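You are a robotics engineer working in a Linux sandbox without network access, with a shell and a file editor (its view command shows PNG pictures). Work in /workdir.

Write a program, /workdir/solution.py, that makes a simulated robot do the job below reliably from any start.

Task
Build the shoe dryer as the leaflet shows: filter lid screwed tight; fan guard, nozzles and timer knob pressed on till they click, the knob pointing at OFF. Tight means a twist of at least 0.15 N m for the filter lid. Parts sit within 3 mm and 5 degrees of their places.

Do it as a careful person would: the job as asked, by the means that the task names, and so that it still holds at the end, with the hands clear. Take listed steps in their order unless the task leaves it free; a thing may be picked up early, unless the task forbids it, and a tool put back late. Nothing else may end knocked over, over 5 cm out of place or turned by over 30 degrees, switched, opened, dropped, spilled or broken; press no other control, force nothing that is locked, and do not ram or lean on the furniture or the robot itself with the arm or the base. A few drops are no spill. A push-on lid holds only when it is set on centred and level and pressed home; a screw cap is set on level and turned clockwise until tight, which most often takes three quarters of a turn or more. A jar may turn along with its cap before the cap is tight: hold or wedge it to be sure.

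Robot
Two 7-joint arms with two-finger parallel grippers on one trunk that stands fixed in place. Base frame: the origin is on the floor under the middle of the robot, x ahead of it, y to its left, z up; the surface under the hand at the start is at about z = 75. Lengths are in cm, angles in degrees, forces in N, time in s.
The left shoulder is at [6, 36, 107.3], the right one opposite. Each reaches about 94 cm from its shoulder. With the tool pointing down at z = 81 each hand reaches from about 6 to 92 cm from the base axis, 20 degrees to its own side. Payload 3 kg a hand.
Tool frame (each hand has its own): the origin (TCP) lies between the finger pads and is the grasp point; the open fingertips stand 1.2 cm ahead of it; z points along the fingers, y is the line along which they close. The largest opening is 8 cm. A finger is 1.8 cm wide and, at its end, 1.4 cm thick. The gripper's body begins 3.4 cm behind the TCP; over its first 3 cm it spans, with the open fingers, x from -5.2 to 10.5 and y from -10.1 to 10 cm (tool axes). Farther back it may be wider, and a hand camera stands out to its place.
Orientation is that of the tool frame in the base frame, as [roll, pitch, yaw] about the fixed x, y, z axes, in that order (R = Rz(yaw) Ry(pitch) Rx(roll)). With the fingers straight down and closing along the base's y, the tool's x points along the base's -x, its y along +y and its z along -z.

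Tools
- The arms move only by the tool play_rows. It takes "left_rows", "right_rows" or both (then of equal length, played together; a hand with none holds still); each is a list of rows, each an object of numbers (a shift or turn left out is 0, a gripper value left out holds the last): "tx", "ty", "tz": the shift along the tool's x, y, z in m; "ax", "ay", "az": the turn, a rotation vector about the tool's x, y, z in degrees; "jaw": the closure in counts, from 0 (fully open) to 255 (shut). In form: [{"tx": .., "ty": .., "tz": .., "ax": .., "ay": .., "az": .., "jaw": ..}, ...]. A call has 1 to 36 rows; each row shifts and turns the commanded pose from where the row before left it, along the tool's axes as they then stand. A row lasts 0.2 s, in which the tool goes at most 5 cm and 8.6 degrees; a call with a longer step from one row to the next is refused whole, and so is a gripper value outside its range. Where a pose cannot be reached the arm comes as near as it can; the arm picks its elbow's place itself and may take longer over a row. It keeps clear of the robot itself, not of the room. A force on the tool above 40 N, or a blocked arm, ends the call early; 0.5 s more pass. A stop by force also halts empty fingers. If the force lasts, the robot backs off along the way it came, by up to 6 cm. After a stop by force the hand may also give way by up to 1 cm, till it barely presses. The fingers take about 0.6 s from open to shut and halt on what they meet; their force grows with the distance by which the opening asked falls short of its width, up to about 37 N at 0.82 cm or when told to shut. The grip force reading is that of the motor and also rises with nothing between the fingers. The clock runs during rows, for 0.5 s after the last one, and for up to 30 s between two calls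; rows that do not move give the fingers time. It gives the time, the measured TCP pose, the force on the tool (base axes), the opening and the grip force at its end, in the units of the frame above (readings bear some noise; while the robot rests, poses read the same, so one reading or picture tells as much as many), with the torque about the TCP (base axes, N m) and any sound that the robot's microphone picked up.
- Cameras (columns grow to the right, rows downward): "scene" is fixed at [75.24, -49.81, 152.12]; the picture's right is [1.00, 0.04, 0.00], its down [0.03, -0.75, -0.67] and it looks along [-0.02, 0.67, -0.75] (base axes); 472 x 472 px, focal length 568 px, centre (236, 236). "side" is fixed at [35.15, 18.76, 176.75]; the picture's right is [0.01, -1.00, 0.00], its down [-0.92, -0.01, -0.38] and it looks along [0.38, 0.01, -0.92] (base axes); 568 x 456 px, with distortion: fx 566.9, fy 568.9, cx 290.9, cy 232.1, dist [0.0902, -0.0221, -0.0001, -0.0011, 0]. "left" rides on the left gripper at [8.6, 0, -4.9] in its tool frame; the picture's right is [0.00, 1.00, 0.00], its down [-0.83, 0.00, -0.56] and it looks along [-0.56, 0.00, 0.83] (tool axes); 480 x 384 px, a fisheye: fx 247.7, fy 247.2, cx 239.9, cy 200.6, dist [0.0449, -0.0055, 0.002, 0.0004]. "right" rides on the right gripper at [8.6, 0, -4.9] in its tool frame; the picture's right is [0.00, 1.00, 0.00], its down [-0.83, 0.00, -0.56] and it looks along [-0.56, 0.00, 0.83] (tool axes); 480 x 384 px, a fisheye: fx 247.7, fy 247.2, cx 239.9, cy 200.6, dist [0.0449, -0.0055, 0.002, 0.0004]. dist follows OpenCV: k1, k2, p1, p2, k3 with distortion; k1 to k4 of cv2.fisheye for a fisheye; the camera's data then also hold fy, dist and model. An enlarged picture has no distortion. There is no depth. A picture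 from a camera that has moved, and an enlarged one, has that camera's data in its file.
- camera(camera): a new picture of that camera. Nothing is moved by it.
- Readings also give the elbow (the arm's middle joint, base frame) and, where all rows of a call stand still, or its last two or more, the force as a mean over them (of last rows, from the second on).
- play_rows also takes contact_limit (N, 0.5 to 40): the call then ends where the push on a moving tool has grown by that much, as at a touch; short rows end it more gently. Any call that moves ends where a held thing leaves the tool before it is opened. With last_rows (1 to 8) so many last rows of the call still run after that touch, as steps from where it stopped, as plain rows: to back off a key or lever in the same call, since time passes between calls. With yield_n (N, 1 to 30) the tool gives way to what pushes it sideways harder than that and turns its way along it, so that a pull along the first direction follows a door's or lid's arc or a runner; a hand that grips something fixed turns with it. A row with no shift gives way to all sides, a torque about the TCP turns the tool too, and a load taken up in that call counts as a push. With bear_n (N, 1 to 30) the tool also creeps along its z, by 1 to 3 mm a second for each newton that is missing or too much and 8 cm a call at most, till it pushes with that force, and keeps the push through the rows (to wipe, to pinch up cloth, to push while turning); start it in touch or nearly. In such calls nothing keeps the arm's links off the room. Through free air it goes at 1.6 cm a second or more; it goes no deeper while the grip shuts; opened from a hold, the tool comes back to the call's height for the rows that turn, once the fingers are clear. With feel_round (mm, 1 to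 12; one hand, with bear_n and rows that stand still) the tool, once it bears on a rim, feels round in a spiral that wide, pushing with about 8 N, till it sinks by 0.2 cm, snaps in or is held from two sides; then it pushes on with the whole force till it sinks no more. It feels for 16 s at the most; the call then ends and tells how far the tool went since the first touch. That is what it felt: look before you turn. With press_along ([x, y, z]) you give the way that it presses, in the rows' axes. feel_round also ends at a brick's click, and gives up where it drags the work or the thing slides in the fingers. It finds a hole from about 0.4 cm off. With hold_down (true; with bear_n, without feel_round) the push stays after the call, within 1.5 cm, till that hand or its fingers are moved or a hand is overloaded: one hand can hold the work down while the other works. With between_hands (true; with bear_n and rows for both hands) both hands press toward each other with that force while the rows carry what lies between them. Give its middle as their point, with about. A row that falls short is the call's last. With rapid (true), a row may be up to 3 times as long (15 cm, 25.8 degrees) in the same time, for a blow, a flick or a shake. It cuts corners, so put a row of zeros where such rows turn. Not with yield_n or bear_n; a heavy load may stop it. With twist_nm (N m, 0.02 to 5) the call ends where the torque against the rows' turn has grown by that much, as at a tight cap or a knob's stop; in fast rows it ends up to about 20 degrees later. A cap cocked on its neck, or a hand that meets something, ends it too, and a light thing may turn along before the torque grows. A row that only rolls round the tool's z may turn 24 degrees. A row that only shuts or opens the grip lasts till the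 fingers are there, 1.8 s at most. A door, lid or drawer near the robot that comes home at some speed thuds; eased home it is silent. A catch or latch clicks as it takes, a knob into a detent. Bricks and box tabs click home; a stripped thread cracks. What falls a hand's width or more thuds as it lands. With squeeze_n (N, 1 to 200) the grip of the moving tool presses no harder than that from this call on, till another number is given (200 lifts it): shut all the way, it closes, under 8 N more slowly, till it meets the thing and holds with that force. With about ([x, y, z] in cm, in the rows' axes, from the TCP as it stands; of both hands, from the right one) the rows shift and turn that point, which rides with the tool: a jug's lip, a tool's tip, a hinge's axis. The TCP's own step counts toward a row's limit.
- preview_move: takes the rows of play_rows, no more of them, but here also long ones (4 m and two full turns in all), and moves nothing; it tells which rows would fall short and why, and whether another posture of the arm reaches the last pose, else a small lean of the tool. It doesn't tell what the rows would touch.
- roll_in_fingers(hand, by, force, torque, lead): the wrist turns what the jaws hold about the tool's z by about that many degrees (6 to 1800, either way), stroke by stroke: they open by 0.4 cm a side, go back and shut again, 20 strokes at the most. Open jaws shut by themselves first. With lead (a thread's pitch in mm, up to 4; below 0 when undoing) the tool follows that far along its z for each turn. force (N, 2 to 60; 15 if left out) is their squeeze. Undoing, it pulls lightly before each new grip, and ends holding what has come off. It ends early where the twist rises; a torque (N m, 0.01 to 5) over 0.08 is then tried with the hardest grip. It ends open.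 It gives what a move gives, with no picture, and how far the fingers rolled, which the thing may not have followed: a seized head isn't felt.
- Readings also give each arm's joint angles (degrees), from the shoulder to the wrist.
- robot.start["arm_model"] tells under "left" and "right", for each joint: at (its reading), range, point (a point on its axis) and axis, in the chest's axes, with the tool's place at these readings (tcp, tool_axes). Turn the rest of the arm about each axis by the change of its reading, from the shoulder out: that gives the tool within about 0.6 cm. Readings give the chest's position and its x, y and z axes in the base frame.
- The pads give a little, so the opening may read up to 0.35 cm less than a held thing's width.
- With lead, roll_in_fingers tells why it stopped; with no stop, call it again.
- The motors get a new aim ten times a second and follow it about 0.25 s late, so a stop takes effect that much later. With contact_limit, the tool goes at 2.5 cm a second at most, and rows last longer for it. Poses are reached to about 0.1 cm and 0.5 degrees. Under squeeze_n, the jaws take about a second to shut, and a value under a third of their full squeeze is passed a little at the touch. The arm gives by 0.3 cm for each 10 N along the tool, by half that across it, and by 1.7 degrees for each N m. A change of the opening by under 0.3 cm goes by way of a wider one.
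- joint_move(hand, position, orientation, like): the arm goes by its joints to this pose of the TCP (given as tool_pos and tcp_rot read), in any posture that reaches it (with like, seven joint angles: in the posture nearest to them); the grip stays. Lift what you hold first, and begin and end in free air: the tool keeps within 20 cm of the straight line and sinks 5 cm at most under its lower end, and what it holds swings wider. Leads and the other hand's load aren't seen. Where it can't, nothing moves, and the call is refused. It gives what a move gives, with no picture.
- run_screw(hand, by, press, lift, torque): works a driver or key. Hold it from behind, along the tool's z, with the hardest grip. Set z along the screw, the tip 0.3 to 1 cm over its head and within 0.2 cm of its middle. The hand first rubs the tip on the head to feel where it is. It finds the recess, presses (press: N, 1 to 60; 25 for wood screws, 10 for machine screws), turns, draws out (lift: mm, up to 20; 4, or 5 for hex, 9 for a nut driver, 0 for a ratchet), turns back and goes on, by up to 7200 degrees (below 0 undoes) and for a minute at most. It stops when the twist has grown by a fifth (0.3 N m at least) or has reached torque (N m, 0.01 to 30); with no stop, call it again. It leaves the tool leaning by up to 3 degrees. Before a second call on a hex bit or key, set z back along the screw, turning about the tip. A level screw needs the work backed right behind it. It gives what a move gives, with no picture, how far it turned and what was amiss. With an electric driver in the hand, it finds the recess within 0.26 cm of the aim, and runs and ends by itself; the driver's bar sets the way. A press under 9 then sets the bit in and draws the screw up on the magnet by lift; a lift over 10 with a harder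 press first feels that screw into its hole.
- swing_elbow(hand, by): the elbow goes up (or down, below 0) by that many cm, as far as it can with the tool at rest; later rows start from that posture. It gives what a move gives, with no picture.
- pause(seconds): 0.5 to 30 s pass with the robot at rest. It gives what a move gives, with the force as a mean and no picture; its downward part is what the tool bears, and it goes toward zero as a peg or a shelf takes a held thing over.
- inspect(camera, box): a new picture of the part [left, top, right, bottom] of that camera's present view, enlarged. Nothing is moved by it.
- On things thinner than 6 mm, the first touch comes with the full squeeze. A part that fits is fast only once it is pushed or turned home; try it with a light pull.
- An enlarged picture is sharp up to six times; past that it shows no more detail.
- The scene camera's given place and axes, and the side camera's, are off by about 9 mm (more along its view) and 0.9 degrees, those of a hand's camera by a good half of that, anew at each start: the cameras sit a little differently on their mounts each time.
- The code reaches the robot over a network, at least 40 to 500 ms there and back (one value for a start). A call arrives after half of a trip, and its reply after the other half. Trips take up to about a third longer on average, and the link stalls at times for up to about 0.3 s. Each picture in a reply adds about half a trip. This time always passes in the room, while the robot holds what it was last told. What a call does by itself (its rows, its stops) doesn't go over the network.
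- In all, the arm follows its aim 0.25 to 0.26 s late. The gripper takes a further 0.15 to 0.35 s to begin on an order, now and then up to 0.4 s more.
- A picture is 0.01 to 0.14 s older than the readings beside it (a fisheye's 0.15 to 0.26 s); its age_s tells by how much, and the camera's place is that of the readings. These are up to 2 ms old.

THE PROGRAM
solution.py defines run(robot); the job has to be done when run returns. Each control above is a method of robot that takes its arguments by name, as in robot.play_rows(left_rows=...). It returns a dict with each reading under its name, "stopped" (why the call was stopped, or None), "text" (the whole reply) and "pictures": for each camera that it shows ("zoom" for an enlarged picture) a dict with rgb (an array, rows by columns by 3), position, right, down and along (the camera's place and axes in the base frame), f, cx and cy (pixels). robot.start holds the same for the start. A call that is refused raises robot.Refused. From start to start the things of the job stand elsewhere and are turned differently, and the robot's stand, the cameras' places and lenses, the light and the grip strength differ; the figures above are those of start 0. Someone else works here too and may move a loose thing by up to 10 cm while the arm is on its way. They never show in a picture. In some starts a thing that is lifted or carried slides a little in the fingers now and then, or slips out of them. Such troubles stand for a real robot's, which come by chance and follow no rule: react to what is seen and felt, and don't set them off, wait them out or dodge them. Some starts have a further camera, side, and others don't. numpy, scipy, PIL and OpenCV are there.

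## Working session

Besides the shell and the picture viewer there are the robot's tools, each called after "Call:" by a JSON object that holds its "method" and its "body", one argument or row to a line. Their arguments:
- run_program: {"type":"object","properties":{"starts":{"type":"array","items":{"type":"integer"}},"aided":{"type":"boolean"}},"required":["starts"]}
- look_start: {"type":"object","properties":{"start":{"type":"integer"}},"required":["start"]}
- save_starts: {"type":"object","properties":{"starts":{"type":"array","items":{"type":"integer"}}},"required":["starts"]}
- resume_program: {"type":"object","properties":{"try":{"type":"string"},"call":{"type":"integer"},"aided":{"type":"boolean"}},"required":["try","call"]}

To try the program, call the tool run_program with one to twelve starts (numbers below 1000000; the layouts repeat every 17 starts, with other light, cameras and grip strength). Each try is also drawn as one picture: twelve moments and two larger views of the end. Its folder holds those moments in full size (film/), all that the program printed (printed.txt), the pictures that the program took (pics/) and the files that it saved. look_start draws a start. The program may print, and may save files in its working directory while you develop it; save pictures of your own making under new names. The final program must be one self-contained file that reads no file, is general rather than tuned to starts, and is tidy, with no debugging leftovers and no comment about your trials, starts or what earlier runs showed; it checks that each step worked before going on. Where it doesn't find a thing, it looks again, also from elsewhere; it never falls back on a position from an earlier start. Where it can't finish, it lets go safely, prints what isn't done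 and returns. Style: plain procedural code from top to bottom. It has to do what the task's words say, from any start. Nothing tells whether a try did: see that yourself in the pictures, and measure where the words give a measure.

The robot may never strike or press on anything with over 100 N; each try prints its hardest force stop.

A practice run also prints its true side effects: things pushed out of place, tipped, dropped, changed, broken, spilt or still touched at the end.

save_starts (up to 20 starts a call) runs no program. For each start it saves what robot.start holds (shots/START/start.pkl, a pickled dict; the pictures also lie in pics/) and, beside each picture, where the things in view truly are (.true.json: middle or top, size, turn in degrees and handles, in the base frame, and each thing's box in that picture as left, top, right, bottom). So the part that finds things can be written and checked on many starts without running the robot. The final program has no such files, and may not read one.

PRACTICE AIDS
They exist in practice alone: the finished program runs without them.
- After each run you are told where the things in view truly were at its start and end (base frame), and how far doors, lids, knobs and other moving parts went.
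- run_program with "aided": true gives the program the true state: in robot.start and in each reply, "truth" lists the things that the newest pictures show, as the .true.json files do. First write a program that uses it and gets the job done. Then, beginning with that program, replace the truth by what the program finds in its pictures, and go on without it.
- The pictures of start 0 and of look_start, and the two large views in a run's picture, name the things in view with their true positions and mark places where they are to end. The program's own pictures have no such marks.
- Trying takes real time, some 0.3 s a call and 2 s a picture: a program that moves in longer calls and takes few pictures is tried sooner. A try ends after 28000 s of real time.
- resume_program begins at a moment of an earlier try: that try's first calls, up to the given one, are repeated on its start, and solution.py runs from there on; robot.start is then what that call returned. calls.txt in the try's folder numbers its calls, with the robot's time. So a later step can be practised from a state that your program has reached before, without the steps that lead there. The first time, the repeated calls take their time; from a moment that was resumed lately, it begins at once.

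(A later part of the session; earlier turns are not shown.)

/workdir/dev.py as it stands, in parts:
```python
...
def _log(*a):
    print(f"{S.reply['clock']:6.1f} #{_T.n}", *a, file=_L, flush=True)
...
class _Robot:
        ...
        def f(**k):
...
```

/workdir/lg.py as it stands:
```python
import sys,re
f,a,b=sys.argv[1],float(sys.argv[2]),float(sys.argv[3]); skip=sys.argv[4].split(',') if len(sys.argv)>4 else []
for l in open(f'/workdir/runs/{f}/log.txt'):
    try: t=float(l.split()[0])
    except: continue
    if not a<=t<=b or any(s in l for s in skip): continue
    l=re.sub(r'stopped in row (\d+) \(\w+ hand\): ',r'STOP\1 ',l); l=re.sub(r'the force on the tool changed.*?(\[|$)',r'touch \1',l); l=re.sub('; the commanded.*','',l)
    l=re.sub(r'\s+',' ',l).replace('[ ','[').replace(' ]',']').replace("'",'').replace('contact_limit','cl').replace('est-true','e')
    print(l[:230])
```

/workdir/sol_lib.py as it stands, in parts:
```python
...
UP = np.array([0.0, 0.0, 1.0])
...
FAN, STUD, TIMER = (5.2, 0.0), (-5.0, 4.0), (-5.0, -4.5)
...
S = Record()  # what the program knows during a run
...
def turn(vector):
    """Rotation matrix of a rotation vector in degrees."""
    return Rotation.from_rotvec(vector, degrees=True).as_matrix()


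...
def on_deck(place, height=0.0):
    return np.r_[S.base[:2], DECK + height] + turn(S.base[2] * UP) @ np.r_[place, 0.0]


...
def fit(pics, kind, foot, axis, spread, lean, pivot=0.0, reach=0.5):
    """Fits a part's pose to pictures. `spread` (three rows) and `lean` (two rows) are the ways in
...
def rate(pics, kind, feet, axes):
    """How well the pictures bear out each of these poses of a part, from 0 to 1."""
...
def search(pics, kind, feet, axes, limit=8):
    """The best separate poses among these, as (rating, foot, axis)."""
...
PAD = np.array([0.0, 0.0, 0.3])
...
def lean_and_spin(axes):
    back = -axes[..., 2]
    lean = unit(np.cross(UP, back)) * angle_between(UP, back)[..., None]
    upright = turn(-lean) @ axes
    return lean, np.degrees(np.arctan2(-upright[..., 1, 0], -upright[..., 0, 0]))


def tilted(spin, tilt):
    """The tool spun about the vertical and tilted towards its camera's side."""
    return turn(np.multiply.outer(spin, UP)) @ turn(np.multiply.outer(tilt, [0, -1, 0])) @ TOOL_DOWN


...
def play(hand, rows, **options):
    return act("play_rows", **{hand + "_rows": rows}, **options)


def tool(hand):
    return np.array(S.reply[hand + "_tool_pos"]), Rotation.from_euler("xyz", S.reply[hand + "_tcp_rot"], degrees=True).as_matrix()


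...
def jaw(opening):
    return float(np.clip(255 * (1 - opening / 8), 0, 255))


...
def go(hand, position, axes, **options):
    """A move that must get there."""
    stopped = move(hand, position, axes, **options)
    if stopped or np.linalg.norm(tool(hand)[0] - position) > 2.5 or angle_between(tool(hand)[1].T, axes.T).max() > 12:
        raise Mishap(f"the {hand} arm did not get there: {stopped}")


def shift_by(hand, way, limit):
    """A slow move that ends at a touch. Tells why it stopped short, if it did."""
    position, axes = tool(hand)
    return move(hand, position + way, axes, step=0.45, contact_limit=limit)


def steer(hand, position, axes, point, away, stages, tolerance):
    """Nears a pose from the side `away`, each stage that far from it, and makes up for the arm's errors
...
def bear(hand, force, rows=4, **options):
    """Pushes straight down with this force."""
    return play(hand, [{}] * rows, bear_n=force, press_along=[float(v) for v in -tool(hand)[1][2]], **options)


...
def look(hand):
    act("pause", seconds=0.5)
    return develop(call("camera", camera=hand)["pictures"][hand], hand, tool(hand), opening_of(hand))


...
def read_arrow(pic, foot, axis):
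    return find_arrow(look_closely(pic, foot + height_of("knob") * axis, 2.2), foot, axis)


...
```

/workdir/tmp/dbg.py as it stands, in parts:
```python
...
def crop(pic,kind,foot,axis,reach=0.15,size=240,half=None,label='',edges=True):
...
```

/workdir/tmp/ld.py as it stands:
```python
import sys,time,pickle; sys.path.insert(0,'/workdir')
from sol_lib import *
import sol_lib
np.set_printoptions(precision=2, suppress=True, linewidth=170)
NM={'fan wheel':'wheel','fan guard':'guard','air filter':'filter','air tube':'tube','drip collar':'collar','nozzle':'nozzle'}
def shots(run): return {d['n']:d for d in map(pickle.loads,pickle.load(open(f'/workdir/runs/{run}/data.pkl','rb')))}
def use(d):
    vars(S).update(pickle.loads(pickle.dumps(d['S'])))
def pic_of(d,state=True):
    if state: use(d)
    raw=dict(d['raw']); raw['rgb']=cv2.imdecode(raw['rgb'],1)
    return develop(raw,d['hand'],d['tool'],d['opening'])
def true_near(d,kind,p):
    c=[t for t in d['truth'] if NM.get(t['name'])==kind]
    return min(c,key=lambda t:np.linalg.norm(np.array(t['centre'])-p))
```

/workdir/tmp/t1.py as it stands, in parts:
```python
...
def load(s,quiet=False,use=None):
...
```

```bash
cd /workdir; for s in 47 54 41; do echo == $s; awk '/PLAN knob/{f=1} /PLAN tube/{f=0} f' runs/011_start$s/log.txt > tmp/x.txt; a=$(head -1 tmp/x.txt | awk '{print $1}'); b=$(tail -1 tmp/x.txt | awk '{print $1}'); python3 lg.py 011_start$s $a $b travelled,"PLAN tube","fit lid" | cut -c1-170; done
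```

```text
== 47
 354.6 #180 PLAN knob left at [79.77 1.41 75.5] spin 78 tilt 0 roll -10 open 4.3 cost 3.1/3.5 to (-5.0, -4.5) [64.73 18.9 80.65] 
 365.6 #185 fit knob [79.78 1.24 75.5] moved [0.01 -0.17 -0.] turned 0.0 share 0.68 
 365.6 #186 arrow 28.7 match 0.97 
 372.2 #189 steered calls 3 err [0.02 0.01 0.01] 
 372.2 #190 play l 1 {squeeze_n: 200} [79.73 1.23 77.53] [-169.9 -0.1 -101.8] F [0.1 0.5 0.5] open 2.96 
 381.4 #197 arrow -10.3 match 0.86 
 381.4 #197 hold knob changed [-0. 0. -0.01] turned 0.0 share 0.71 
 381.4 #197 place [64.72 18.88 82.67] spin 60 cost 1.0 goal [64.73 18.9 80.65] 
 386.5 #200 steered calls 3 err [0.03 0.02 0.5] 
 386.5 #201 play l 5 {cl: 4} [64.84 18.83 83.02] [180. -0.3 -120.1] F [0.1 -0.2 1.] open 2.98 STOP5 touch 
 388.5 #202 play l 4 {bear_n: 5, yield_n: 2} [64.83 18.84 82.98] [-179.8 -0.3 -120.1] F [0.3 -1.6 5.8] open 2.97 
 389.9 #202 engaged [0.11 -0.05 0.31] 
 389.9 #203 play l 4 {bear_n: 8, yield_n: 3} [64.83 18.84 82.98] [-179.7 -0.3 -120.1] F [-0.6 -0.6 7.9] open 2.97 
 391.4 #204 play l 4 {bear_n: 22, yield_n: 3} [64.8 18.83 82.92] [-179.3 0. -120.1] F [-3.7 0.9 21.] open 2.97 
 392.9 #205 play l 4 {bear_n: 22, yield_n: 3} [64.78 18.83 82.91] [-179.1 0. -120.1] F [-1.8 1.7 21.6] open 2.97 
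 394.4 #206 play l 4 {bear_n: 26, yield_n: 3} [64.69 18.9 82.65] [-179.4 0. -120.] F [-4.5 2.5 21.7] open 2.9 [heard: snap] 
 395.8 #206 home [-0.01 0.01 -0.02] 
 395.8 #206 let go [64.72 18.91 80.63] clicked True 
 395.8 #207 play l 1 {} [64.77 18.94 82.57] [-179.4 0. -120.] F [0.3 -0.5 -0.3] open 4.26 [heard: pop] 
 400.4 #210 fit knob [64.57 19.14 80.62] moved [-0.16 0.24 -0.03] turned 0.0 share 0.98 
 400.4 #211 arrow 9.7 match 0.96 
== 54
 373.9 #206 PLAN knob right at [78.53 -0.32 75.5] spin 78 tilt 6 roll -5 open 7.9 cost 2.8/3.3 to (-5.0, -4.5) [65.13 17.01 80.65] 
 392.4 #214 fit knob [78.41 -0.26 75.5] moved [-0.12 0.06 -0.] turned 0.0 share 0.66 
 392.4 #215 arrow 24.6 match 0.98 
 397.8 #217 steered calls 2 err [0.01 0.02 0.15] 
 397.8 #218 play r 1 {squeeze_n: 200} [76.62 0.12 77.59] [-175. 6. -101.8] F [0.7 0.6 -0.8] open 2.88 
 407.5 #225 arrow -11.4 match 0.82 
 407.5 #225 hold knob changed [-0.03 -0. -0.27] turned 0.0 share 0.82 
 407.5 #225 place [65.12 17. 82.62] spin 64 cost 1.0 goal [65.13 17.01 80.65] 
 412.5 #228 steered calls 3 err [-0.01 0.03 0.5] 
 412.5 #229 play r 5 {cl: 4} [65.17 17.12 83.86] [-179.9 6. -115.8] F [-0.2 -0.2 -0.9] open 2.87 STOP4 touch 
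 414.0 #230 play r 4 {bear_n: 5, yield_n: 2} [65.16 16.99 83.46] [-179.8 5.9 -115.8] F [1.9 -1.5 0.1] open 2.87 
 415.5 #230 engaged [0.04 -0.01 0.84] 
 415.5 #231 play r 4 {bear_n: 8, yield_n: 3} [65.17 16.96 82.87] [-179.6 5.9 -115.7] F [-2.6 -5.3 5.7] open 2.87 [heard: snap] 
 417.0 #231 home [0.06 -0.05 0.25] 
 417.0 #231 let go [65.19 16.96 80.9] clicked True 
 417.0 #232 play r 1 {} [65.16 16.96 82.85] [-179.7 6.1 -115.7] F [-0.4 -0.7 0.4] open 4.25 
 421.4 #235 fit knob [65.13 17.13 80.56] moved [0. 0.12 -0.09] turned 0.0 share 1.00 
 421.4 #236 arrow 6.6 match 0.96 
== 41
 325.4 #164 PLAN knob right at [80.05 -2.05 75.5] spin 72 tilt 6 roll -5 open 7.9 cost 2.7/3.5 to (-5.0, -4.5) [67.22 16.98 80.65] 
 343.3 #174 fit knob [79.91 -1.91 75.5] moved [-0.14 0.15 -0.] turned 0.0 share 0.78 
 343.3 #175 arrow 18.6 match 0.98 
 348.9 #177 steered calls 2 err [-0.04 -0.01 0.04] 
 348.9 #178 play r 1 {squeeze_n: 200} [78.14 -1.4 77.46] [-175. 5.8 -108.1] F [0.6 0.4 0.1] open 2.93 
 358.9 #185 arrow -8.4 match 0.90 
 358.9 #185 hold knob changed [-0.02 0. -0.19] turned 0.0 share 0.67 
 358.9 #185 place [67.18 16.9 82.57] spin 61 cost 1.4 goal [67.22 16.98 80.65] 
 364.9 #188 steered calls 3 err [-0.01 -0.02 0.42] 
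 364.9 #189 play r 5 {cl: 4} [67.21 16.95 82.81] [-179.4 5.5 -119.1] F [-0.6 0.9 1.1] open 2.93 STOP5 touch [heard: snap] 
 367.0 #190 play r 4 {bear_n: 5, yield_n: 2} [67.22 16.95 82.79] [-179.9 5.8 -119.1] F [1.5 -0.6 4.] open 2.92 
 368.5 #190 engaged [0.04 0.05 0.22] 
 368.5 #191 play r 4 {bear_n: 8, yield_n: 3} [67.2 16.96 82.76] [-179.9 5.8 -119.1] F [-1.4 -1.9 8.5] open 2.88 
 370.0 #191 home [0.02 0.06 0.19] 
 370.0 #191 let go [67.24 17.03 80.84] clicked True 
 370.0 #192 play r 1 {} [67.2 16.97 82.76] [-179.9 5.6 -119.1] F [-0.2 0.4 0.5] open 4.33 
 374.7 #195 fit knob [67.23 17.17 80.58] moved [0.01 0.19 -0.07] turned 0.0 share 0.98 
 374.7 #196 arrow 3.6 match 0.96 
```

```bash
cd /workdir; cat runs/01*/log.txt runs/009*/log.txt runs/008*/log.txt | grep -o "heard: [a-z, ]*" | sort | uniq -c; grep -B3 -A4 "heard:.*pop" runs/0*/log.txt | cut -c1-230 | grep -v travelled | head -50; for s in 40 41 42 43 44 46 47 49 50 53 54; do echo -n "$s: "; grep -h "arrow" runs/011_start$s/log.txt | awk '{n[$2]++; l[$2]=$4"/"$6; o[++i]=$2} END{for(k=1;k<=i;k++) if(n[o[k]]==1) printf "%s %s  ",o[k],l[o[k]]; print ""}'; done
```

```text
      1 heard: pop
     91 heard: snap
     39 heard: thud
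runs/011_start47/log.txt- 394.4 #206     play l 4 {'bear_n': 26, 'yield_n': 3} [64.69 18.9  82.65] [-179.4    0.  -120. ] F [-4.5  2.5 21.7] open 2.9  ['heard: snap']
runs/011_start47/log.txt- 395.8 #206   home [-0.01  0.01 -0.02]
runs/011_start47/log.txt- 395.8 #206   let go [64.72 18.91 80.63] clicked True
runs/011_start47/log.txt: 395.8 #207     play l 1 {} [64.77 18.94 82.57] [-179.4    0.  -120. ] F [ 0.3 -0.5 -0.3] open 4.26  ['heard: pop']
runs/011_start47/log.txt- 400.4 #210   fit knob [64.57 19.14 80.62] moved [-0.16  0.24 -0.03] turned 0.0 share 0.98 
runs/011_start47/log.txt- 400.4 #211   arrow 9.7 match 0.96
runs/011_start47/log.txt- 400.4 #211 PLAN tube left at [80.24 52.45 75.5 ] spin 30 tilt 6 roll 0 open 3.9 cost 0.0/0.0 to (5.8, -12.2) [75.16 10.7  80.6 ]
40: #196 27.0/0.97  #207 12.0/0.52  #217 2.0/0.96  
41: #175 18.6/0.98  #185 -8.4/0.90  #196 3.6/0.96  
42: #292 19.5/0.96  #303 32.5/0.55  #313 -0.5/0.97  
43: #241 9.9/0.98  #252 1.9/0.89  #262 -1.1/0.97  
44: #139 19.0/0.97  #151 -112.0/0.98  #159 -110.0/0.98  #164 -112.0/0.98  #175 -0.0/0.98  #187 -0.0/0.97  
46: #205 24.0/0.97  #216 1.0/0.87  #226 -0.0/0.96  
47: #186 28.7/0.97  #197 -10.3/0.86  #211 9.7/0.96  
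49: #179 11.8/0.98  #189 -1.2/0.85  #199 -1.2/0.97  
50: #168 22.0/0.98  #179 -0.0/0.93  #189 -1.0/0.96  
53: #149 32.0/0.97  #162 9.0/0.68  #173 -1.0/0.97  
54: #215 24.6/0.98  #225 -11.4/0.82  #236 6.6/0.96  cat: 'runs/008*/log.txt': No such file or directory
```

```bash
cd /workdir; sed -n '234,238p' runs/011_start54/calls.txt | cut -c1-120; cat > build.py <<'E'
"""build.py [dev|final] ; build.py resume RUN CALL SNIPPET_FILE"""
import glob,sys,pickle,base64
src=''.join(open(f).read() for f in sorted(glob.glob('/workdir/src/[a-z]_*.py')))
open('/workdir/sol_lib.py','w').write(src)
dev=open('/workdir/dev.py').read()
if 'dev' in sys.argv: open('/workdir/solution.py','w').write(src+dev+''.join(open(f).read() for f in sys.argv[2:]))
if 'final' in sys.argv: open('/workdir/solution.py','w').write(src)
if 'resume' in sys.argv:
    run,n,snip=sys.argv[2],int(sys.argv[3]),open(sys.argv[4]).read()
    D=[pickle.loads(d) for d in pickle.load(open(f'/workdir/runs/{run}/data.pkl','rb'))]
    d=[d for d in D if d['n']<=n][-1]; print('state of call',d['n'])
    open('/workdir/solution.py','w').write(src+dev+f'''
import base64 as _b64
def _run(robot):
    vars(S).update(_pk.loads(_b64.b64decode({base64.b64encode(pickle.dumps(d['S']))!r})))
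    S.robot, S.reply, _T.n = robot, robot.start, {n}
    if 'left_tool_pos' not in S.reply: S.reply = robot.r.pause(seconds=0.5); _T.n += 1
    _go()
'''+snip)
E
cat > tmp/s1.py <<'E'
def _arrow(hand):
    foot = on_deck(TIMER, 0.05); pic = look(hand); f = fit([pic], 'knob', foot, UP, np.diag([0.2, 0.2, 0.2]), np.eye(3)[:2] * 0.001)
    read_arrow(pic, f.foot, UP); return f.foot
def _go():
    hand = S.working; foot = _arrow(hand); p0, R = tool(hand); R = tilted(lean_and_spin(R)[1], 0)
    S.parts = [p for p in S.parts if p.kind != 'knob']
    p0 = foot + 9 * UP; go(hand, p0, R); _arrow(hand)
    for az in (3, -3, -12):
        steer(hand, foot + 1.9 * UP, R, PAD, UP, (3.0, 0.05, 0, 0), 0.12)
        play(hand, [{"jaw": 255}], squeeze_n=200)
        for k in range(3):
            play(hand, [{"az": az / 3}] * 2 + [{}] * 2, twist_nm=0.3); _log('torque', S.reply[hand + '_torque'])
        if az == -12:
            shift_by(hand, 0.4 * UP, 4); bear(hand, 22, yield_n=3)
        play(hand, [{"jaw": jaw(4.3)}]); go(hand, p0, R, step=1.5); _arrow(hand)
E
python3 build.py resume 011_start47 211 tmp/s1.py
```

```text
234 421.4 s pause
235 421.6 s camera
236 421.9 s inspect
237 424.4 s play_rows
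238 426.0 s play_rows
state of call 211
```

Call:
{"method": "resume_program", "body": {
  "try": "011_start47",
  "call": 211,
  "aided": true
}}

```text
start 47: the program ran to its end; ended at 457 s after 43 calls; force stops 0; side effects: none; picture: runs/012_start47/film.png
truly, at the start (base frame, cm): dryer base middle [69.9, 23.1, 80.0], turned -93.0 degrees; air tube middle [80.3, 52.4, 83.0], turned -92.0 degrees; drip collar middle [73.0, 57.3, 76.3], turned -92.0 degrees; air tube middle [80.4, -5.4, 83.0], turned -85.0 degrees; drip collar middle [72.5, -1.5, 76.3], turned -85.0 degrees; air tube middle [80.5, 58.6, 83.0], turned -92.0 degrees; drip collar middle [72.6, 48.1, 76.3], turned -92.0 degrees; air tube middle [81.0, -11.6, 83.0], turned -85.0 degrees; drip collar middle [73.4, -10.7, 76.3], turned -85.0 degrees; fan wheel middle [57.7, 48.8, 76.2], turned -92.0 degrees; air filter middle [57.7, -2.9, 77.0], turned -85.0 degrees; nozzle middle [65.0, 57.7, 78.2], turned -92.0 degrees; nozzle middle [64.5, -2.3, 78.2], turned -85.0 degrees; nozzle middle [64.6, 48.5, 78.2], turned -92.0 degrees; nozzle middle [65.4, -11.4, 78.2], turned -85.0 degrees; fan guard middle [58.1, 57.9, 76.9], turned -92.0 degrees
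truly, at the end (base frame, cm): dryer base middle [69.7, 23.2, 80.0], turned -93.0 degrees; air tube middle [80.3, 52.4, 83.0], turned -92.0 degrees; drip collar middle [73.0, 57.3, 76.3], turned -92.0 degrees; air tube middle [80.4, -5.4, 83.0], turned -85.0 degrees; drip collar middle [72.5, -1.5, 76.3], turned -85.0 degrees; air tube middle [80.5, 58.6, 83.0], turned -92.0 degrees; drip collar middle [72.6, 48.1, 76.3], turned -92.0 degrees; air tube middle [81.0, -11.6, 83.0], turned -85.0 degrees; drip collar middle [73.4, -10.7, 76.3], turned -85.0 degrees; fan wheel middle [74.9, 22.9, 82.0], turned -117.0 degrees; air filter middle [65.0, 27.5, 82.4], turned -121.0 degrees; nozzle middle [65.0, 57.7, 78.2], turned -92.0 degrees; nozzle middle [64.5, -2.3, 78.2], turned -85.0 degrees; nozzle middle [64.6, 48.5, 78.2], turned -92.0 degrees; nozzle middle [65.4, -11.4, 78.2], turned -85.0 degrees; fan guard middle [74.9, 22.9, 82.0], turned -165.0 degrees
```

```bash
cd /workdir; python3 lg.py 012_start47 0 9999 travelled,steered | cut -c1-170; python3 - <<'E'
import sys; sys.path.insert(0,'/workdir/tmp')
from ld import *
D=shots('011_start47'); last=None
for n,d in D.items():
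    b=[t for t in d['truth'] if t['name']=='dryer base']
    if b and (b[0]['centre'],b[0]['yaw'])!=last: last=(b[0]['centre'],b[0]['yaw']); print(n,last)
E
```

```text
 402.2 #213 fit knob [64.59 19.16 80.53] moved [-0.14 0.27 -0.12] turned 0.0 share 0.98 
 402.2 #214 arrow 9.7 match 0.96 
 405.2 #217 fit knob [64.56 19.18 80.53] moved [-0.17 0.29 -0.12] turned 0.0 share 1.00 
 405.2 #218 arrow 9.7 match 0.96 
 411.7 #222 play l 1 {squeeze_n: 200} [64.69 19.26 82.41] [180. -0.2 -120.3] F [0.3 -0.5 0.1] open 2.88 
 413.5 #223 play l 4 {twist_nm: 0.3} [64.69 19.26 82.41] [180. -0.2 -122.] F [-0.4 0. -0.5] open 2.88 
 415.0 #223 torque [-0.02, -0.03, 0.0] 
 415.0 #224 play l 4 {twist_nm: 0.3} [64.69 19.25 82.41] [-180. -0.2 -124.] F [-1. -0.3 1.1] open 2.88 
 416.4 #224 torque [0.01, 0.0, 0.0] 
 416.4 #225 play l 4 {twist_nm: 0.3} [64.69 19.24 82.41] [-180. -0.2 -126.2] F [0. 1.3 -0.5] open 2.88 
 417.9 #225 torque [-0.01, -0.01, 0.0] 
 417.9 #226 play l 1 {} [64.68 19.24 82.41] [-180. -0.2 -126.2] F [0.2 -0.3 -0.5] open 4.3 
 421.9 #229 fit knob [64.53 19.18 80.53] moved [-0.2 0.28 -0.12] turned 0.0 share 0.98 
 421.9 #230 arrow 3.7 match 0.95 
 427.4 #233 play l 1 {squeeze_n: 200} [64.65 19.16 82.63] [-179.8 -0.1 -119.9] F [0.2 -0.5 0.] open 2.85 
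 429.1 #234 play l 4 {twist_nm: 0.3} [64.64 19.15 82.64] [-179.7 -0.1 -118.1] F [-0.3 0.9 1.8] open 2.85 
 430.6 #234 torque [-0.01, -0.01, -0.02] 
 430.6 #235 play l 4 {twist_nm: 0.3} [64.59 19.12 82.61] [-179.7 -0.1 -116.2] F [0.8 0.9 2.1] open 2.85 
 432.1 #235 torque [0.01, 0.0, 0.0] 
 432.1 #236 play l 4 {twist_nm: 0.3} [64.59 19.13 82.61] [-179.6 -0.1 -113.9] F [-0.4 0.5 3.1] open 2.85 
 433.6 #236 torque [-0.05, 0.0, 0.01] 
 433.6 #237 play l 1 {} [64.56 19.09 82.5] [-179.7 -0.1 -113.9] F [-0.5 0.9 0.] open 4.36 
 437.7 #240 fit knob [64.5 19.19 80.5] moved [-0.23 0.29 -0.15] turned 0.0 share 0.98 
 437.7 #241 arrow 9.7 match 0.96 
 443.4 #244 play l 1 {squeeze_n: 200} [64.66 19.19 82.61] [-179.9 0.1 -120.4] F [0.2 1. 0.1] open 2.92 
 445.2 #245 play l 4 {twist_nm: 0.3} [64.62 19.19 82.61] [179.8 0.1 -112.1] F [-2.1 3. 0.8] open 2.92 
 446.7 #245 torque [0.03, 0.06, -0.03] 
 446.7 #246 play l 4 {twist_nm: 0.3} [64.6 19.23 82.6] [179.8 0.1 -104.5] F [-0.7 -0.1 1.3] open 2.92 
 448.1 #246 torque [0.0, 0.01, 0.01] 
 448.1 #247 play l 4 {twist_nm: 0.3} [64.56 19.24 82.63] [179.7 -0.1 -96.4] F [-4.6 1.1 1.9] open 2.92 
 449.6 #247 torque [0.04, 0.06, -0.01] 
 450.5 #249 play l 4 {bear_n: 22, yield_n: 3} [64.5 19.26 82.5] [-179.9 -0.2 -96.3] F [-4.4 1. 19.3] open 2.92 [heard: snap] 
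 451.9 #250 play l 1 {} [64.5 19.27 82.5] [-180. -0.1 -96.3] F [-0.3 0.5 -0.7] open 4.29 
 456.5 #253 fit knob [64.53 19.19 80.46] moved [-0.2 0.29 -0.19] turned 0.0 share 1.00 
 456.5 #254 arrow 34.7 match 0.96 
 456.5 #254 END 
7 ([69.9, 23.1, 80.0], -93.0)
210 ([69.7, 23.2, 80.0], -93.0)
```

```bash
cd /workdir; python3 build.py resume 011_start54 236 tmp/s1.py
```

```text
state of call 236
```

Call:
{"method": "resume_program", "body": {
  "try": "011_start54",
  "call": 236,
  "aided": true
}}

```text
start 54: the program ran to its end; ended at 479 s after 45 calls; force stops 0; side effects: none; picture: runs/013_start54/film.png
truly, at the start (base frame, cm): dryer base middle [70.0, 21.7, 80.0], turned -88.0 degrees; air tube middle [82.4, 52.1, 83.0], turned -92.0 degrees; drip collar middle [75.1, 57.0, 76.3], turned -92.0 degrees; air tube middle [79.3, -6.8, 83.0], turned -83.0 degrees; drip collar middle [71.3, -3.2, 76.3], turned -83.0 degrees; air tube middle [82.6, 58.3, 83.0], turned -92.0 degrees; drip collar middle [74.7, 47.8, 76.3], turned -92.0 degrees; air tube middle [80.0, -13.0, 83.0], turned -83.0 degrees; drip collar middle [72.4, -12.3, 76.3], turned -83.0 degrees; fan wheel middle [59.8, 48.3, 76.2], turned -92.0 degrees; air filter middle [56.5, -4.9, 77.0], turned -83.0 degrees; nozzle middle [67.1, 57.3, 78.2], turned -92.0 degrees; nozzle middle [63.3, -4.1, 78.2], turned -83.0 degrees; nozzle middle [66.7, 48.1, 78.2], turned -92.0 degrees; nozzle middle [64.4, -13.2, 78.2], turned -83.0 degrees; fan guard middle [60.2, 57.5, 76.9], turned -92.0 degrees
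truly, at the end (base frame, cm): dryer base middle [69.9, 21.7, 80.0], turned -88.0 degrees; air tube middle [82.4, 52.1, 83.0], turned -92.0 degrees; drip collar middle [75.1, 57.0, 76.3], turned -92.0 degrees; air tube middle [79.3, -6.8, 83.0], turned -83.0 degrees; drip collar middle [71.3, -3.2, 76.3], turned -83.0 degrees; air tube middle [82.6, 58.3, 83.0], turned -92.0 degrees; drip collar middle [74.7, 47.8, 76.3], turned -92.0 degrees; air tube middle [80.0, -13.0, 83.0], turned -83.0 degrees; drip collar middle [72.4, -12.3, 76.3], turned -83.0 degrees; fan wheel middle [75.1, 21.9, 82.0], turned -158.0 degrees; air filter middle [64.8, 25.5, 82.4], turned -113.0 degrees; nozzle middle [67.1, 57.3, 78.2], turned -92.0 degrees; nozzle middle [63.3, -4.1, 78.2], turned -83.0 degrees; nozzle middle [66.7, 48.1, 78.2], turned -92.0 degrees; nozzle middle [64.4, -13.2, 78.2], turned -83.0 degrees; fan guard middle [75.1, 21.9, 82.0], turned 118.0 degrees
```

```bash
cd /workdir; python3 lg.py 013_start54 0 9999 travelled,steered | cut -c1-170
```

```text
 423.2 #238 fit knob [65.15 17.21 80.47] moved [0.03 0.21 -0.18] turned 0.0 share 1.00 
 423.2 #239 arrow 6.6 match 0.96 
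 426.1 #242 fit knob [65.15 17.18 80.44] moved [0.03 0.18 -0.21] turned 0.0 share 1.00 
 426.1 #243 arrow 6.6 match 0.96 
 433.4 #248 play r 1 {squeeze_n: 200} [65.23 17.22 82.35] [179.8 0. -115.3] F [0.2 -0.3 -0.5] open 2.88 
 435.2 #249 play r 4 {twist_nm: 0.3} [65.23 17.23 82.36] [179.9 0.1 -117.5] F [4.4 3. 0.4] open 2.88 
 437.1 #249 torque [0.03, 0.0, 0.04] 
 437.1 #250 play r 4 {twist_nm: 0.3} [65.24 17.23 82.36] [179.8 0.1 -119.1] F [1.2 2.7 0.] open 2.88 
 438.5 #250 torque [-0.05, 0.03, 0.08] 
 438.5 #251 play r 4 {twist_nm: 0.3} [65.24 17.22 82.36] [180. 0.1 -121.4] F [6.9 6. 0.] open 2.88 
 440.0 #251 torque [-0.13, -0.04, 0.08] 
 440.0 #252 play r 1 {} [65.24 17.22 82.35] [180. 0.1 -121.4] F [0.9 0.6 -1.1] open 4.27 
 444.3 #255 fit knob [65.15 17.18 80.45] moved [0.02 0.17 -0.2] turned 0.0 share 1.00 
 444.3 #256 arrow 0.6 match 0.96 
 449.8 #259 play r 1 {squeeze_n: 200} [65.22 17.22 82.4] [-179.7 -0.2 -115.7] F [2.4 -0.2 -0.5] open 2.85 
 451.1 #260 play r 4 {twist_nm: 0.3} [65.21 17.22 82.4] [-179.7 -0.2 -114.1] F [5.2 -0.5 0.5] open 2.85 
 452.5 #260 torque [-0.01, 0.02, -0.05] 
 452.5 #261 play r 4 {twist_nm: 0.3} [65.2 17.22 82.4] [-179.8 -0.1 -112.] F [4.5 -0.9 1.2] open 2.85 
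 454.0 #261 torque [0.01, 0.08, -0.01] 
 454.0 #262 play r 4 {twist_nm: 0.3} [65.19 17.22 82.4] [-179.8 -0.1 -109.8] F [4.8 -0.2 1.8] open 2.85 
 455.5 #262 torque [0.03, 0.02, -0.06] 
 455.5 #263 play r 1 {} [65.19 17.22 82.4] [-179.9 -0.1 -109.8] F [0. -1. -0.7] open 4.38 
 460.4 #266 fit knob [65.12 17.2 80.44] moved [-0. 0.19 -0.21] turned 0.0 share 1.00 
 460.4 #267 arrow 6.6 match 0.96 
 466.7 #271 play r 1 {squeeze_n: 200} [65.21 17.22 82.36] [179.9 -0.1 -115.4] F [-0.3 -1.5 0.4] open 2.89 
 468.5 #272 play r 4 {twist_nm: 0.3} [65.2 17.23 82.36] [179.9 -0.1 -113.] F [-0.3 0.2 0.] open 2.87 STOP3 the torque grew by the amount asked 
 469.6 #272 torque [-0.01, -0.02, 0.0] 
 469.6 #273 play r 4 {twist_nm: 0.3} [65.19 17.22 82.36] [-180. -0.1 -110.7] F [0.2 0.3 -0.2] open 2.87 STOP3 the torque grew by the amount asked 
 470.6 #273 torque [0.0, 0.04, 0.03] 
 470.6 #274 play r 4 {twist_nm: 0.3} [65.18 17.22 82.36] [180. -0.1 -108.6] F [0.1 -0.5 -0.5] open 2.87 STOP2 the torque grew by the amount asked 
 471.7 #274 torque [0.01, -0.03, 0.05] 
 471.7 #275 play r 1 {cl: 4} [65.18 17.22 82.36] [180. -0.1 -108.7] F [-0.5 -0.7 0.5] open 2.87 STOP1 touch 
 472.8 #276 play r 4 {bear_n: 22, yield_n: 3} [65.18 17.22 82.35] [-179.8 0.3 -108.7] F [0.9 -0.6 18.] open 2.87 
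 474.2 #277 play r 1 {} [65.18 17.23 82.36] [-179.8 0.3 -108.7] F [0.3 -0.8 0.8] open 4.28 
 478.7 #280 fit knob [65.15 17.21 80.48] moved [0.03 0.2 -0.17] turned 0.0 share 1.00 
 478.7 #281 arrow 11.6 match 0.96 
 478.7 #281 END 
```

```bash
cd /workdir; cat > tmp/u1.py <<'E'
from ld import *
import re,collections
R=collections.defaultdict(list)
for run in ['011_start%d'%s for s in (40,41,42,43,44,45,46,49,50,53,54)]+['010_start17','010_start31']:
    L=open(f'/workdir/runs/{run}/log.txt').read().split('\n')
    yaw=float(re.search(r'FOUND base \[(.*?)\]',[l for l in L if 'FOUND' in l][0])[1].split()[2]); last=None
    for i,l in enumerate(L):
        if 'PLAN' in l: last=l
        if 'let go' in l and 'to None' not in last:
            f=[x for x in L[i+1:i+4] if ' fit ' in x]
            if not f: continue
            m=re.search(r'fit (\w+) .*moved \[(.*?)\].*share ([\d.]+)',f[0]); v=np.array([float(x) for x in m[2].split()])@turn(yaw*UP)
            pl=re.search(r'to (\(.*?\))',last)[1]
            if float(m[3])>0.55: R[m[1],pl].append(v)
for k,v in sorted(R.items()): print(k,len(v),np.median(v,0),np.std(v,0))
E
cd tmp; python3 u1.py; cd ..; grep -h " hold " runs/011*/log.txt | grep -o "hold [a-z]* \|est-true \[.*\]" | paste -sd' ' | sed 's/hold/\n/g' | grep est | python3 -c "
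import sys,re,collections,numpy as np
R=collections.defaultdict(list)
for l in sys.stdin: R[l.split()[0]].append([float(x) for x in re.search(r'\[(.*?)\]',l)[1].split()])
for k,v in R.items(): print(k,len(v),np.median(v,0).round(2),np.std(v,0).round(2))"; for s in 40 41 42 43 44 46 49 50 53 54; do awk '/PLAN knob.*to \(/{f=1} /PLAN tube/{f=0} f' runs/011_start$s/log.txt | grep snap | grep -o "play.*" | cut -c1-150; done
```

```text
('collar', '(-5.8, 12.2)') 1 [ 0.08 -0.06  0.  ] [0. 0. 0.]
('collar', '(5.8, 12.2)') 1 [ 0.01  0.07 -0.04] [0. 0. 0.]
('filter', '(-5.0, 4.0)') 9 [-0. -0.  0.] [0.03 0.06 0.01]
('guard', '(5.2, 0.0)') 13 [ 0.05 -0.03 -0.05] [0.03 0.03 0.02]
('knob', '(-5.0, -4.5)') 12 [ 0.1   0.11 -0.07] [0.05 0.1  0.03]
('lid', '(-5.0, 4.0)') 13 [-0.03  0.01  0.  ] [0.06 0.03 0.02]
('nozzle', '(-5.8, -12.2)') 13 [-0.05 -0.01  0.03] [0.05 0.04 0.04]
('nozzle', '(-5.8, 12.2)') 13 [-0.02 -0.01 -0.07] [0.03 0.03 0.07]
('nozzle', '(5.8, -12.2)') 13 [-0.01  0.01  0.  ] [0.04 0.04 0.05]
('nozzle', '(5.8, 12.2)') 13 [-0.01  0.01 -0.02] [0.04 0.04 0.03]
('tube', '(-5.8, -12.2)') 13 [-0.02  0.02  0.01] [0.03 0.04 0.02]
('tube', '(-5.8, 12.2)') 14 [-0.02 -0.   -0.  ] [0.05 0.05 0.02]
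('tube', '(5.8, -12.2)') 13 [ 0.03 -0.   -0.02] [0.03 0.03 0.02]
('tube', '(5.8, 12.2)') 13 [ 0.04 -0.02 -0.02] [0.04 0.04 0.02]
('wheel', '(5.2, 0.0)') 10 [-0.02  0.03  0.04] [0.02 0.03 0.03]
wheel 12 [ 0.04 -0.04  0.01] [0.05 0.04 0.04]
guard 12 [ 0.04 -0.02  0.05] [0.04 0.04 0.06]
filter 14 [-0.01  0.    0.03] [0.05 0.04 0.14]
tube 59 [0.04 0.   0.01] [0.06 0.05 0.05]
collar 54 [ 0.01 -0.02  0.02] [0.05 0.04 0.05]
nozzle 55 [ 0.01 -0.01  0.  ] [0.07 0.06 0.08]
play r 4 {'bear_n': 5, 'yield_n': 2} [68.08 17.12 83.17] [-179.9   30.  -146.4] F [ 1.6 -1.4  2.9] open 2.93  ['heard: snap']
play r 5 {'contact_limit': 4} [67.21 16.95 82.81] [-179.4    5.5 -119.1] F [-0.6  0.9  1.1] open 2.93 stopped in row 5 (right hand): the force on the 
play r 4 {'bear_n': 22, 'yield_n': 3} [72.45 16.78 83.02] [-179.8   30.4 -153.8] F [-5.8 -3.3 18.5] open 2.86  ['heard: snap']
play r 5 {'contact_limit': 4} [69.96 17.64 82.7 ] [-180.    17.8 -137.7] F [ 1.7  1.2 -0.1] open 2.92 stopped in row 5 (right hand): the force on the 
play l 5 {'contact_limit': 4} [59.75 20.14 82.43] [-179.8   -6.  -134.3] F [ 1.5 -3.7 -1.6] open 2.94 stopped in row 5 (left hand): the force on the t
play r 5 {'contact_limit': 4} [71.52 17.85 82.77] [ 180.    18.5 -145.2] F [ 2.7  0.8 -0.3] open 2.89 stopped in row 5 (right hand): the force on the 
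play r 5 {'contact_limit': 4} [70.24 16.75 83.23] [ 179.8   17.9 -118.5] F [ 0.3  0.9 -1.2] open 2.86 stopped in row 5 (right hand): the force on the 
play r 5 {'contact_limit': 4} [64.68 18.52 82.32] [ 179.9   12.  -148.2] F [ 1.3  0.7 -0.8] open 2.9 stopped in row 5 (right hand): the force on the t
play l 4 {'bear_n': 5, 'yield_n': 2} [66.72 23.14 82.7 ] [-179.9   18.   125.5] F [-2.5 -2.5  4.6] open 2.93  ['heard: snap']
play r 4 {'bear_n': 8, 'yield_n': 3} [65.17 16.96 82.87] [-179.6    5.9 -115.7] F [-2.6 -5.3  5.7] open 2.87  ['heard: snap']
```

```bash
cd /workdir/tmp; cat ../mont.py; cat > u2.py <<'E'
from ld import *
from dbg import crop
rows=[]
for run,lo,hi,kind,foot in (('011_start45',220,237,'knob',(89.5,0,75)),('011_start54',360,378,'collar',(71.3,-3.2,75.5)),('011_start47',742,760,'nozzle',(45,41.9,75))):
    D=shots(run); ns=[n for n in D if lo<n<=hi][:3]; foot=np.array(foot,float); row=[]
    pics=[pic_of(D[n]) for n in ns]
    print(run,ns,'rate',rate(pics,kind,foot[None],UP[None]),[rate([p],kind,foot[None],UP[None])[0].round(2) for p in pics],fit(pics,kind,foot,UP,np.diag([.4,.4,.001]),np.eye(3)[:2]*.001).share)
    for p in pics: row.append(crop(p,kind,foot,UP,half=45,size=300))
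    rows.append(np.hstack(row))
cv2.imwrite('a.png',np.vstack(rows))
E
python3 u2.py
```

```text
import sys, cv2, numpy as np
def montage(ims, cols, scale=1.0, labels=None):
    ims=[cv2.resize(i,None,fx=scale,fy=scale,interpolation=cv2.INTER_CUBIC if scale>1 else cv2.INTER_AREA) if scale!=1 else i for i in ims]
    h=max(i.shape[0] for i in ims); w=max(i.shape[1] for i in ims)
    rows=(len(ims)+cols-1)//cols
    M=np.zeros((rows*h,cols*w,3),np.uint8)
    for k,i in enumerate(ims):
        r,c=divmod(k,cols); M[r*h:r*h+i.shape[0],c*w:c*w+i.shape[1]]=i
        if labels: cv2.putText(M,labels[k],(c*w+3,r*h+14),0,0.45,(0,255,255),1)
    return M
if __name__=='__main__':
    out,cols,scale=sys.argv[1],int(sys.argv[2]),float(sys.argv[3])
    fs=sys.argv[4:]
    cv2.imwrite(out,montage([cv2.imread(f) for f in fs],cols,scale,[f[-32:] for f in fs]))
011_start45 [225, 230, 237] rate [0.48] [np.float64(0.46), np.float64(0.15), np.float64(0.46)] 0.5435897435897435
011_start54 [366, 371, 378] rate [0.47] [np.float64(0.04), np.float64(0.0), np.float64(0.83)] 0.33152173913043476
011_start47 [746, 751, 758] rate [0.] [np.float64(0.0), np.float64(0.0), np.float64(0.0)] 0.0
```

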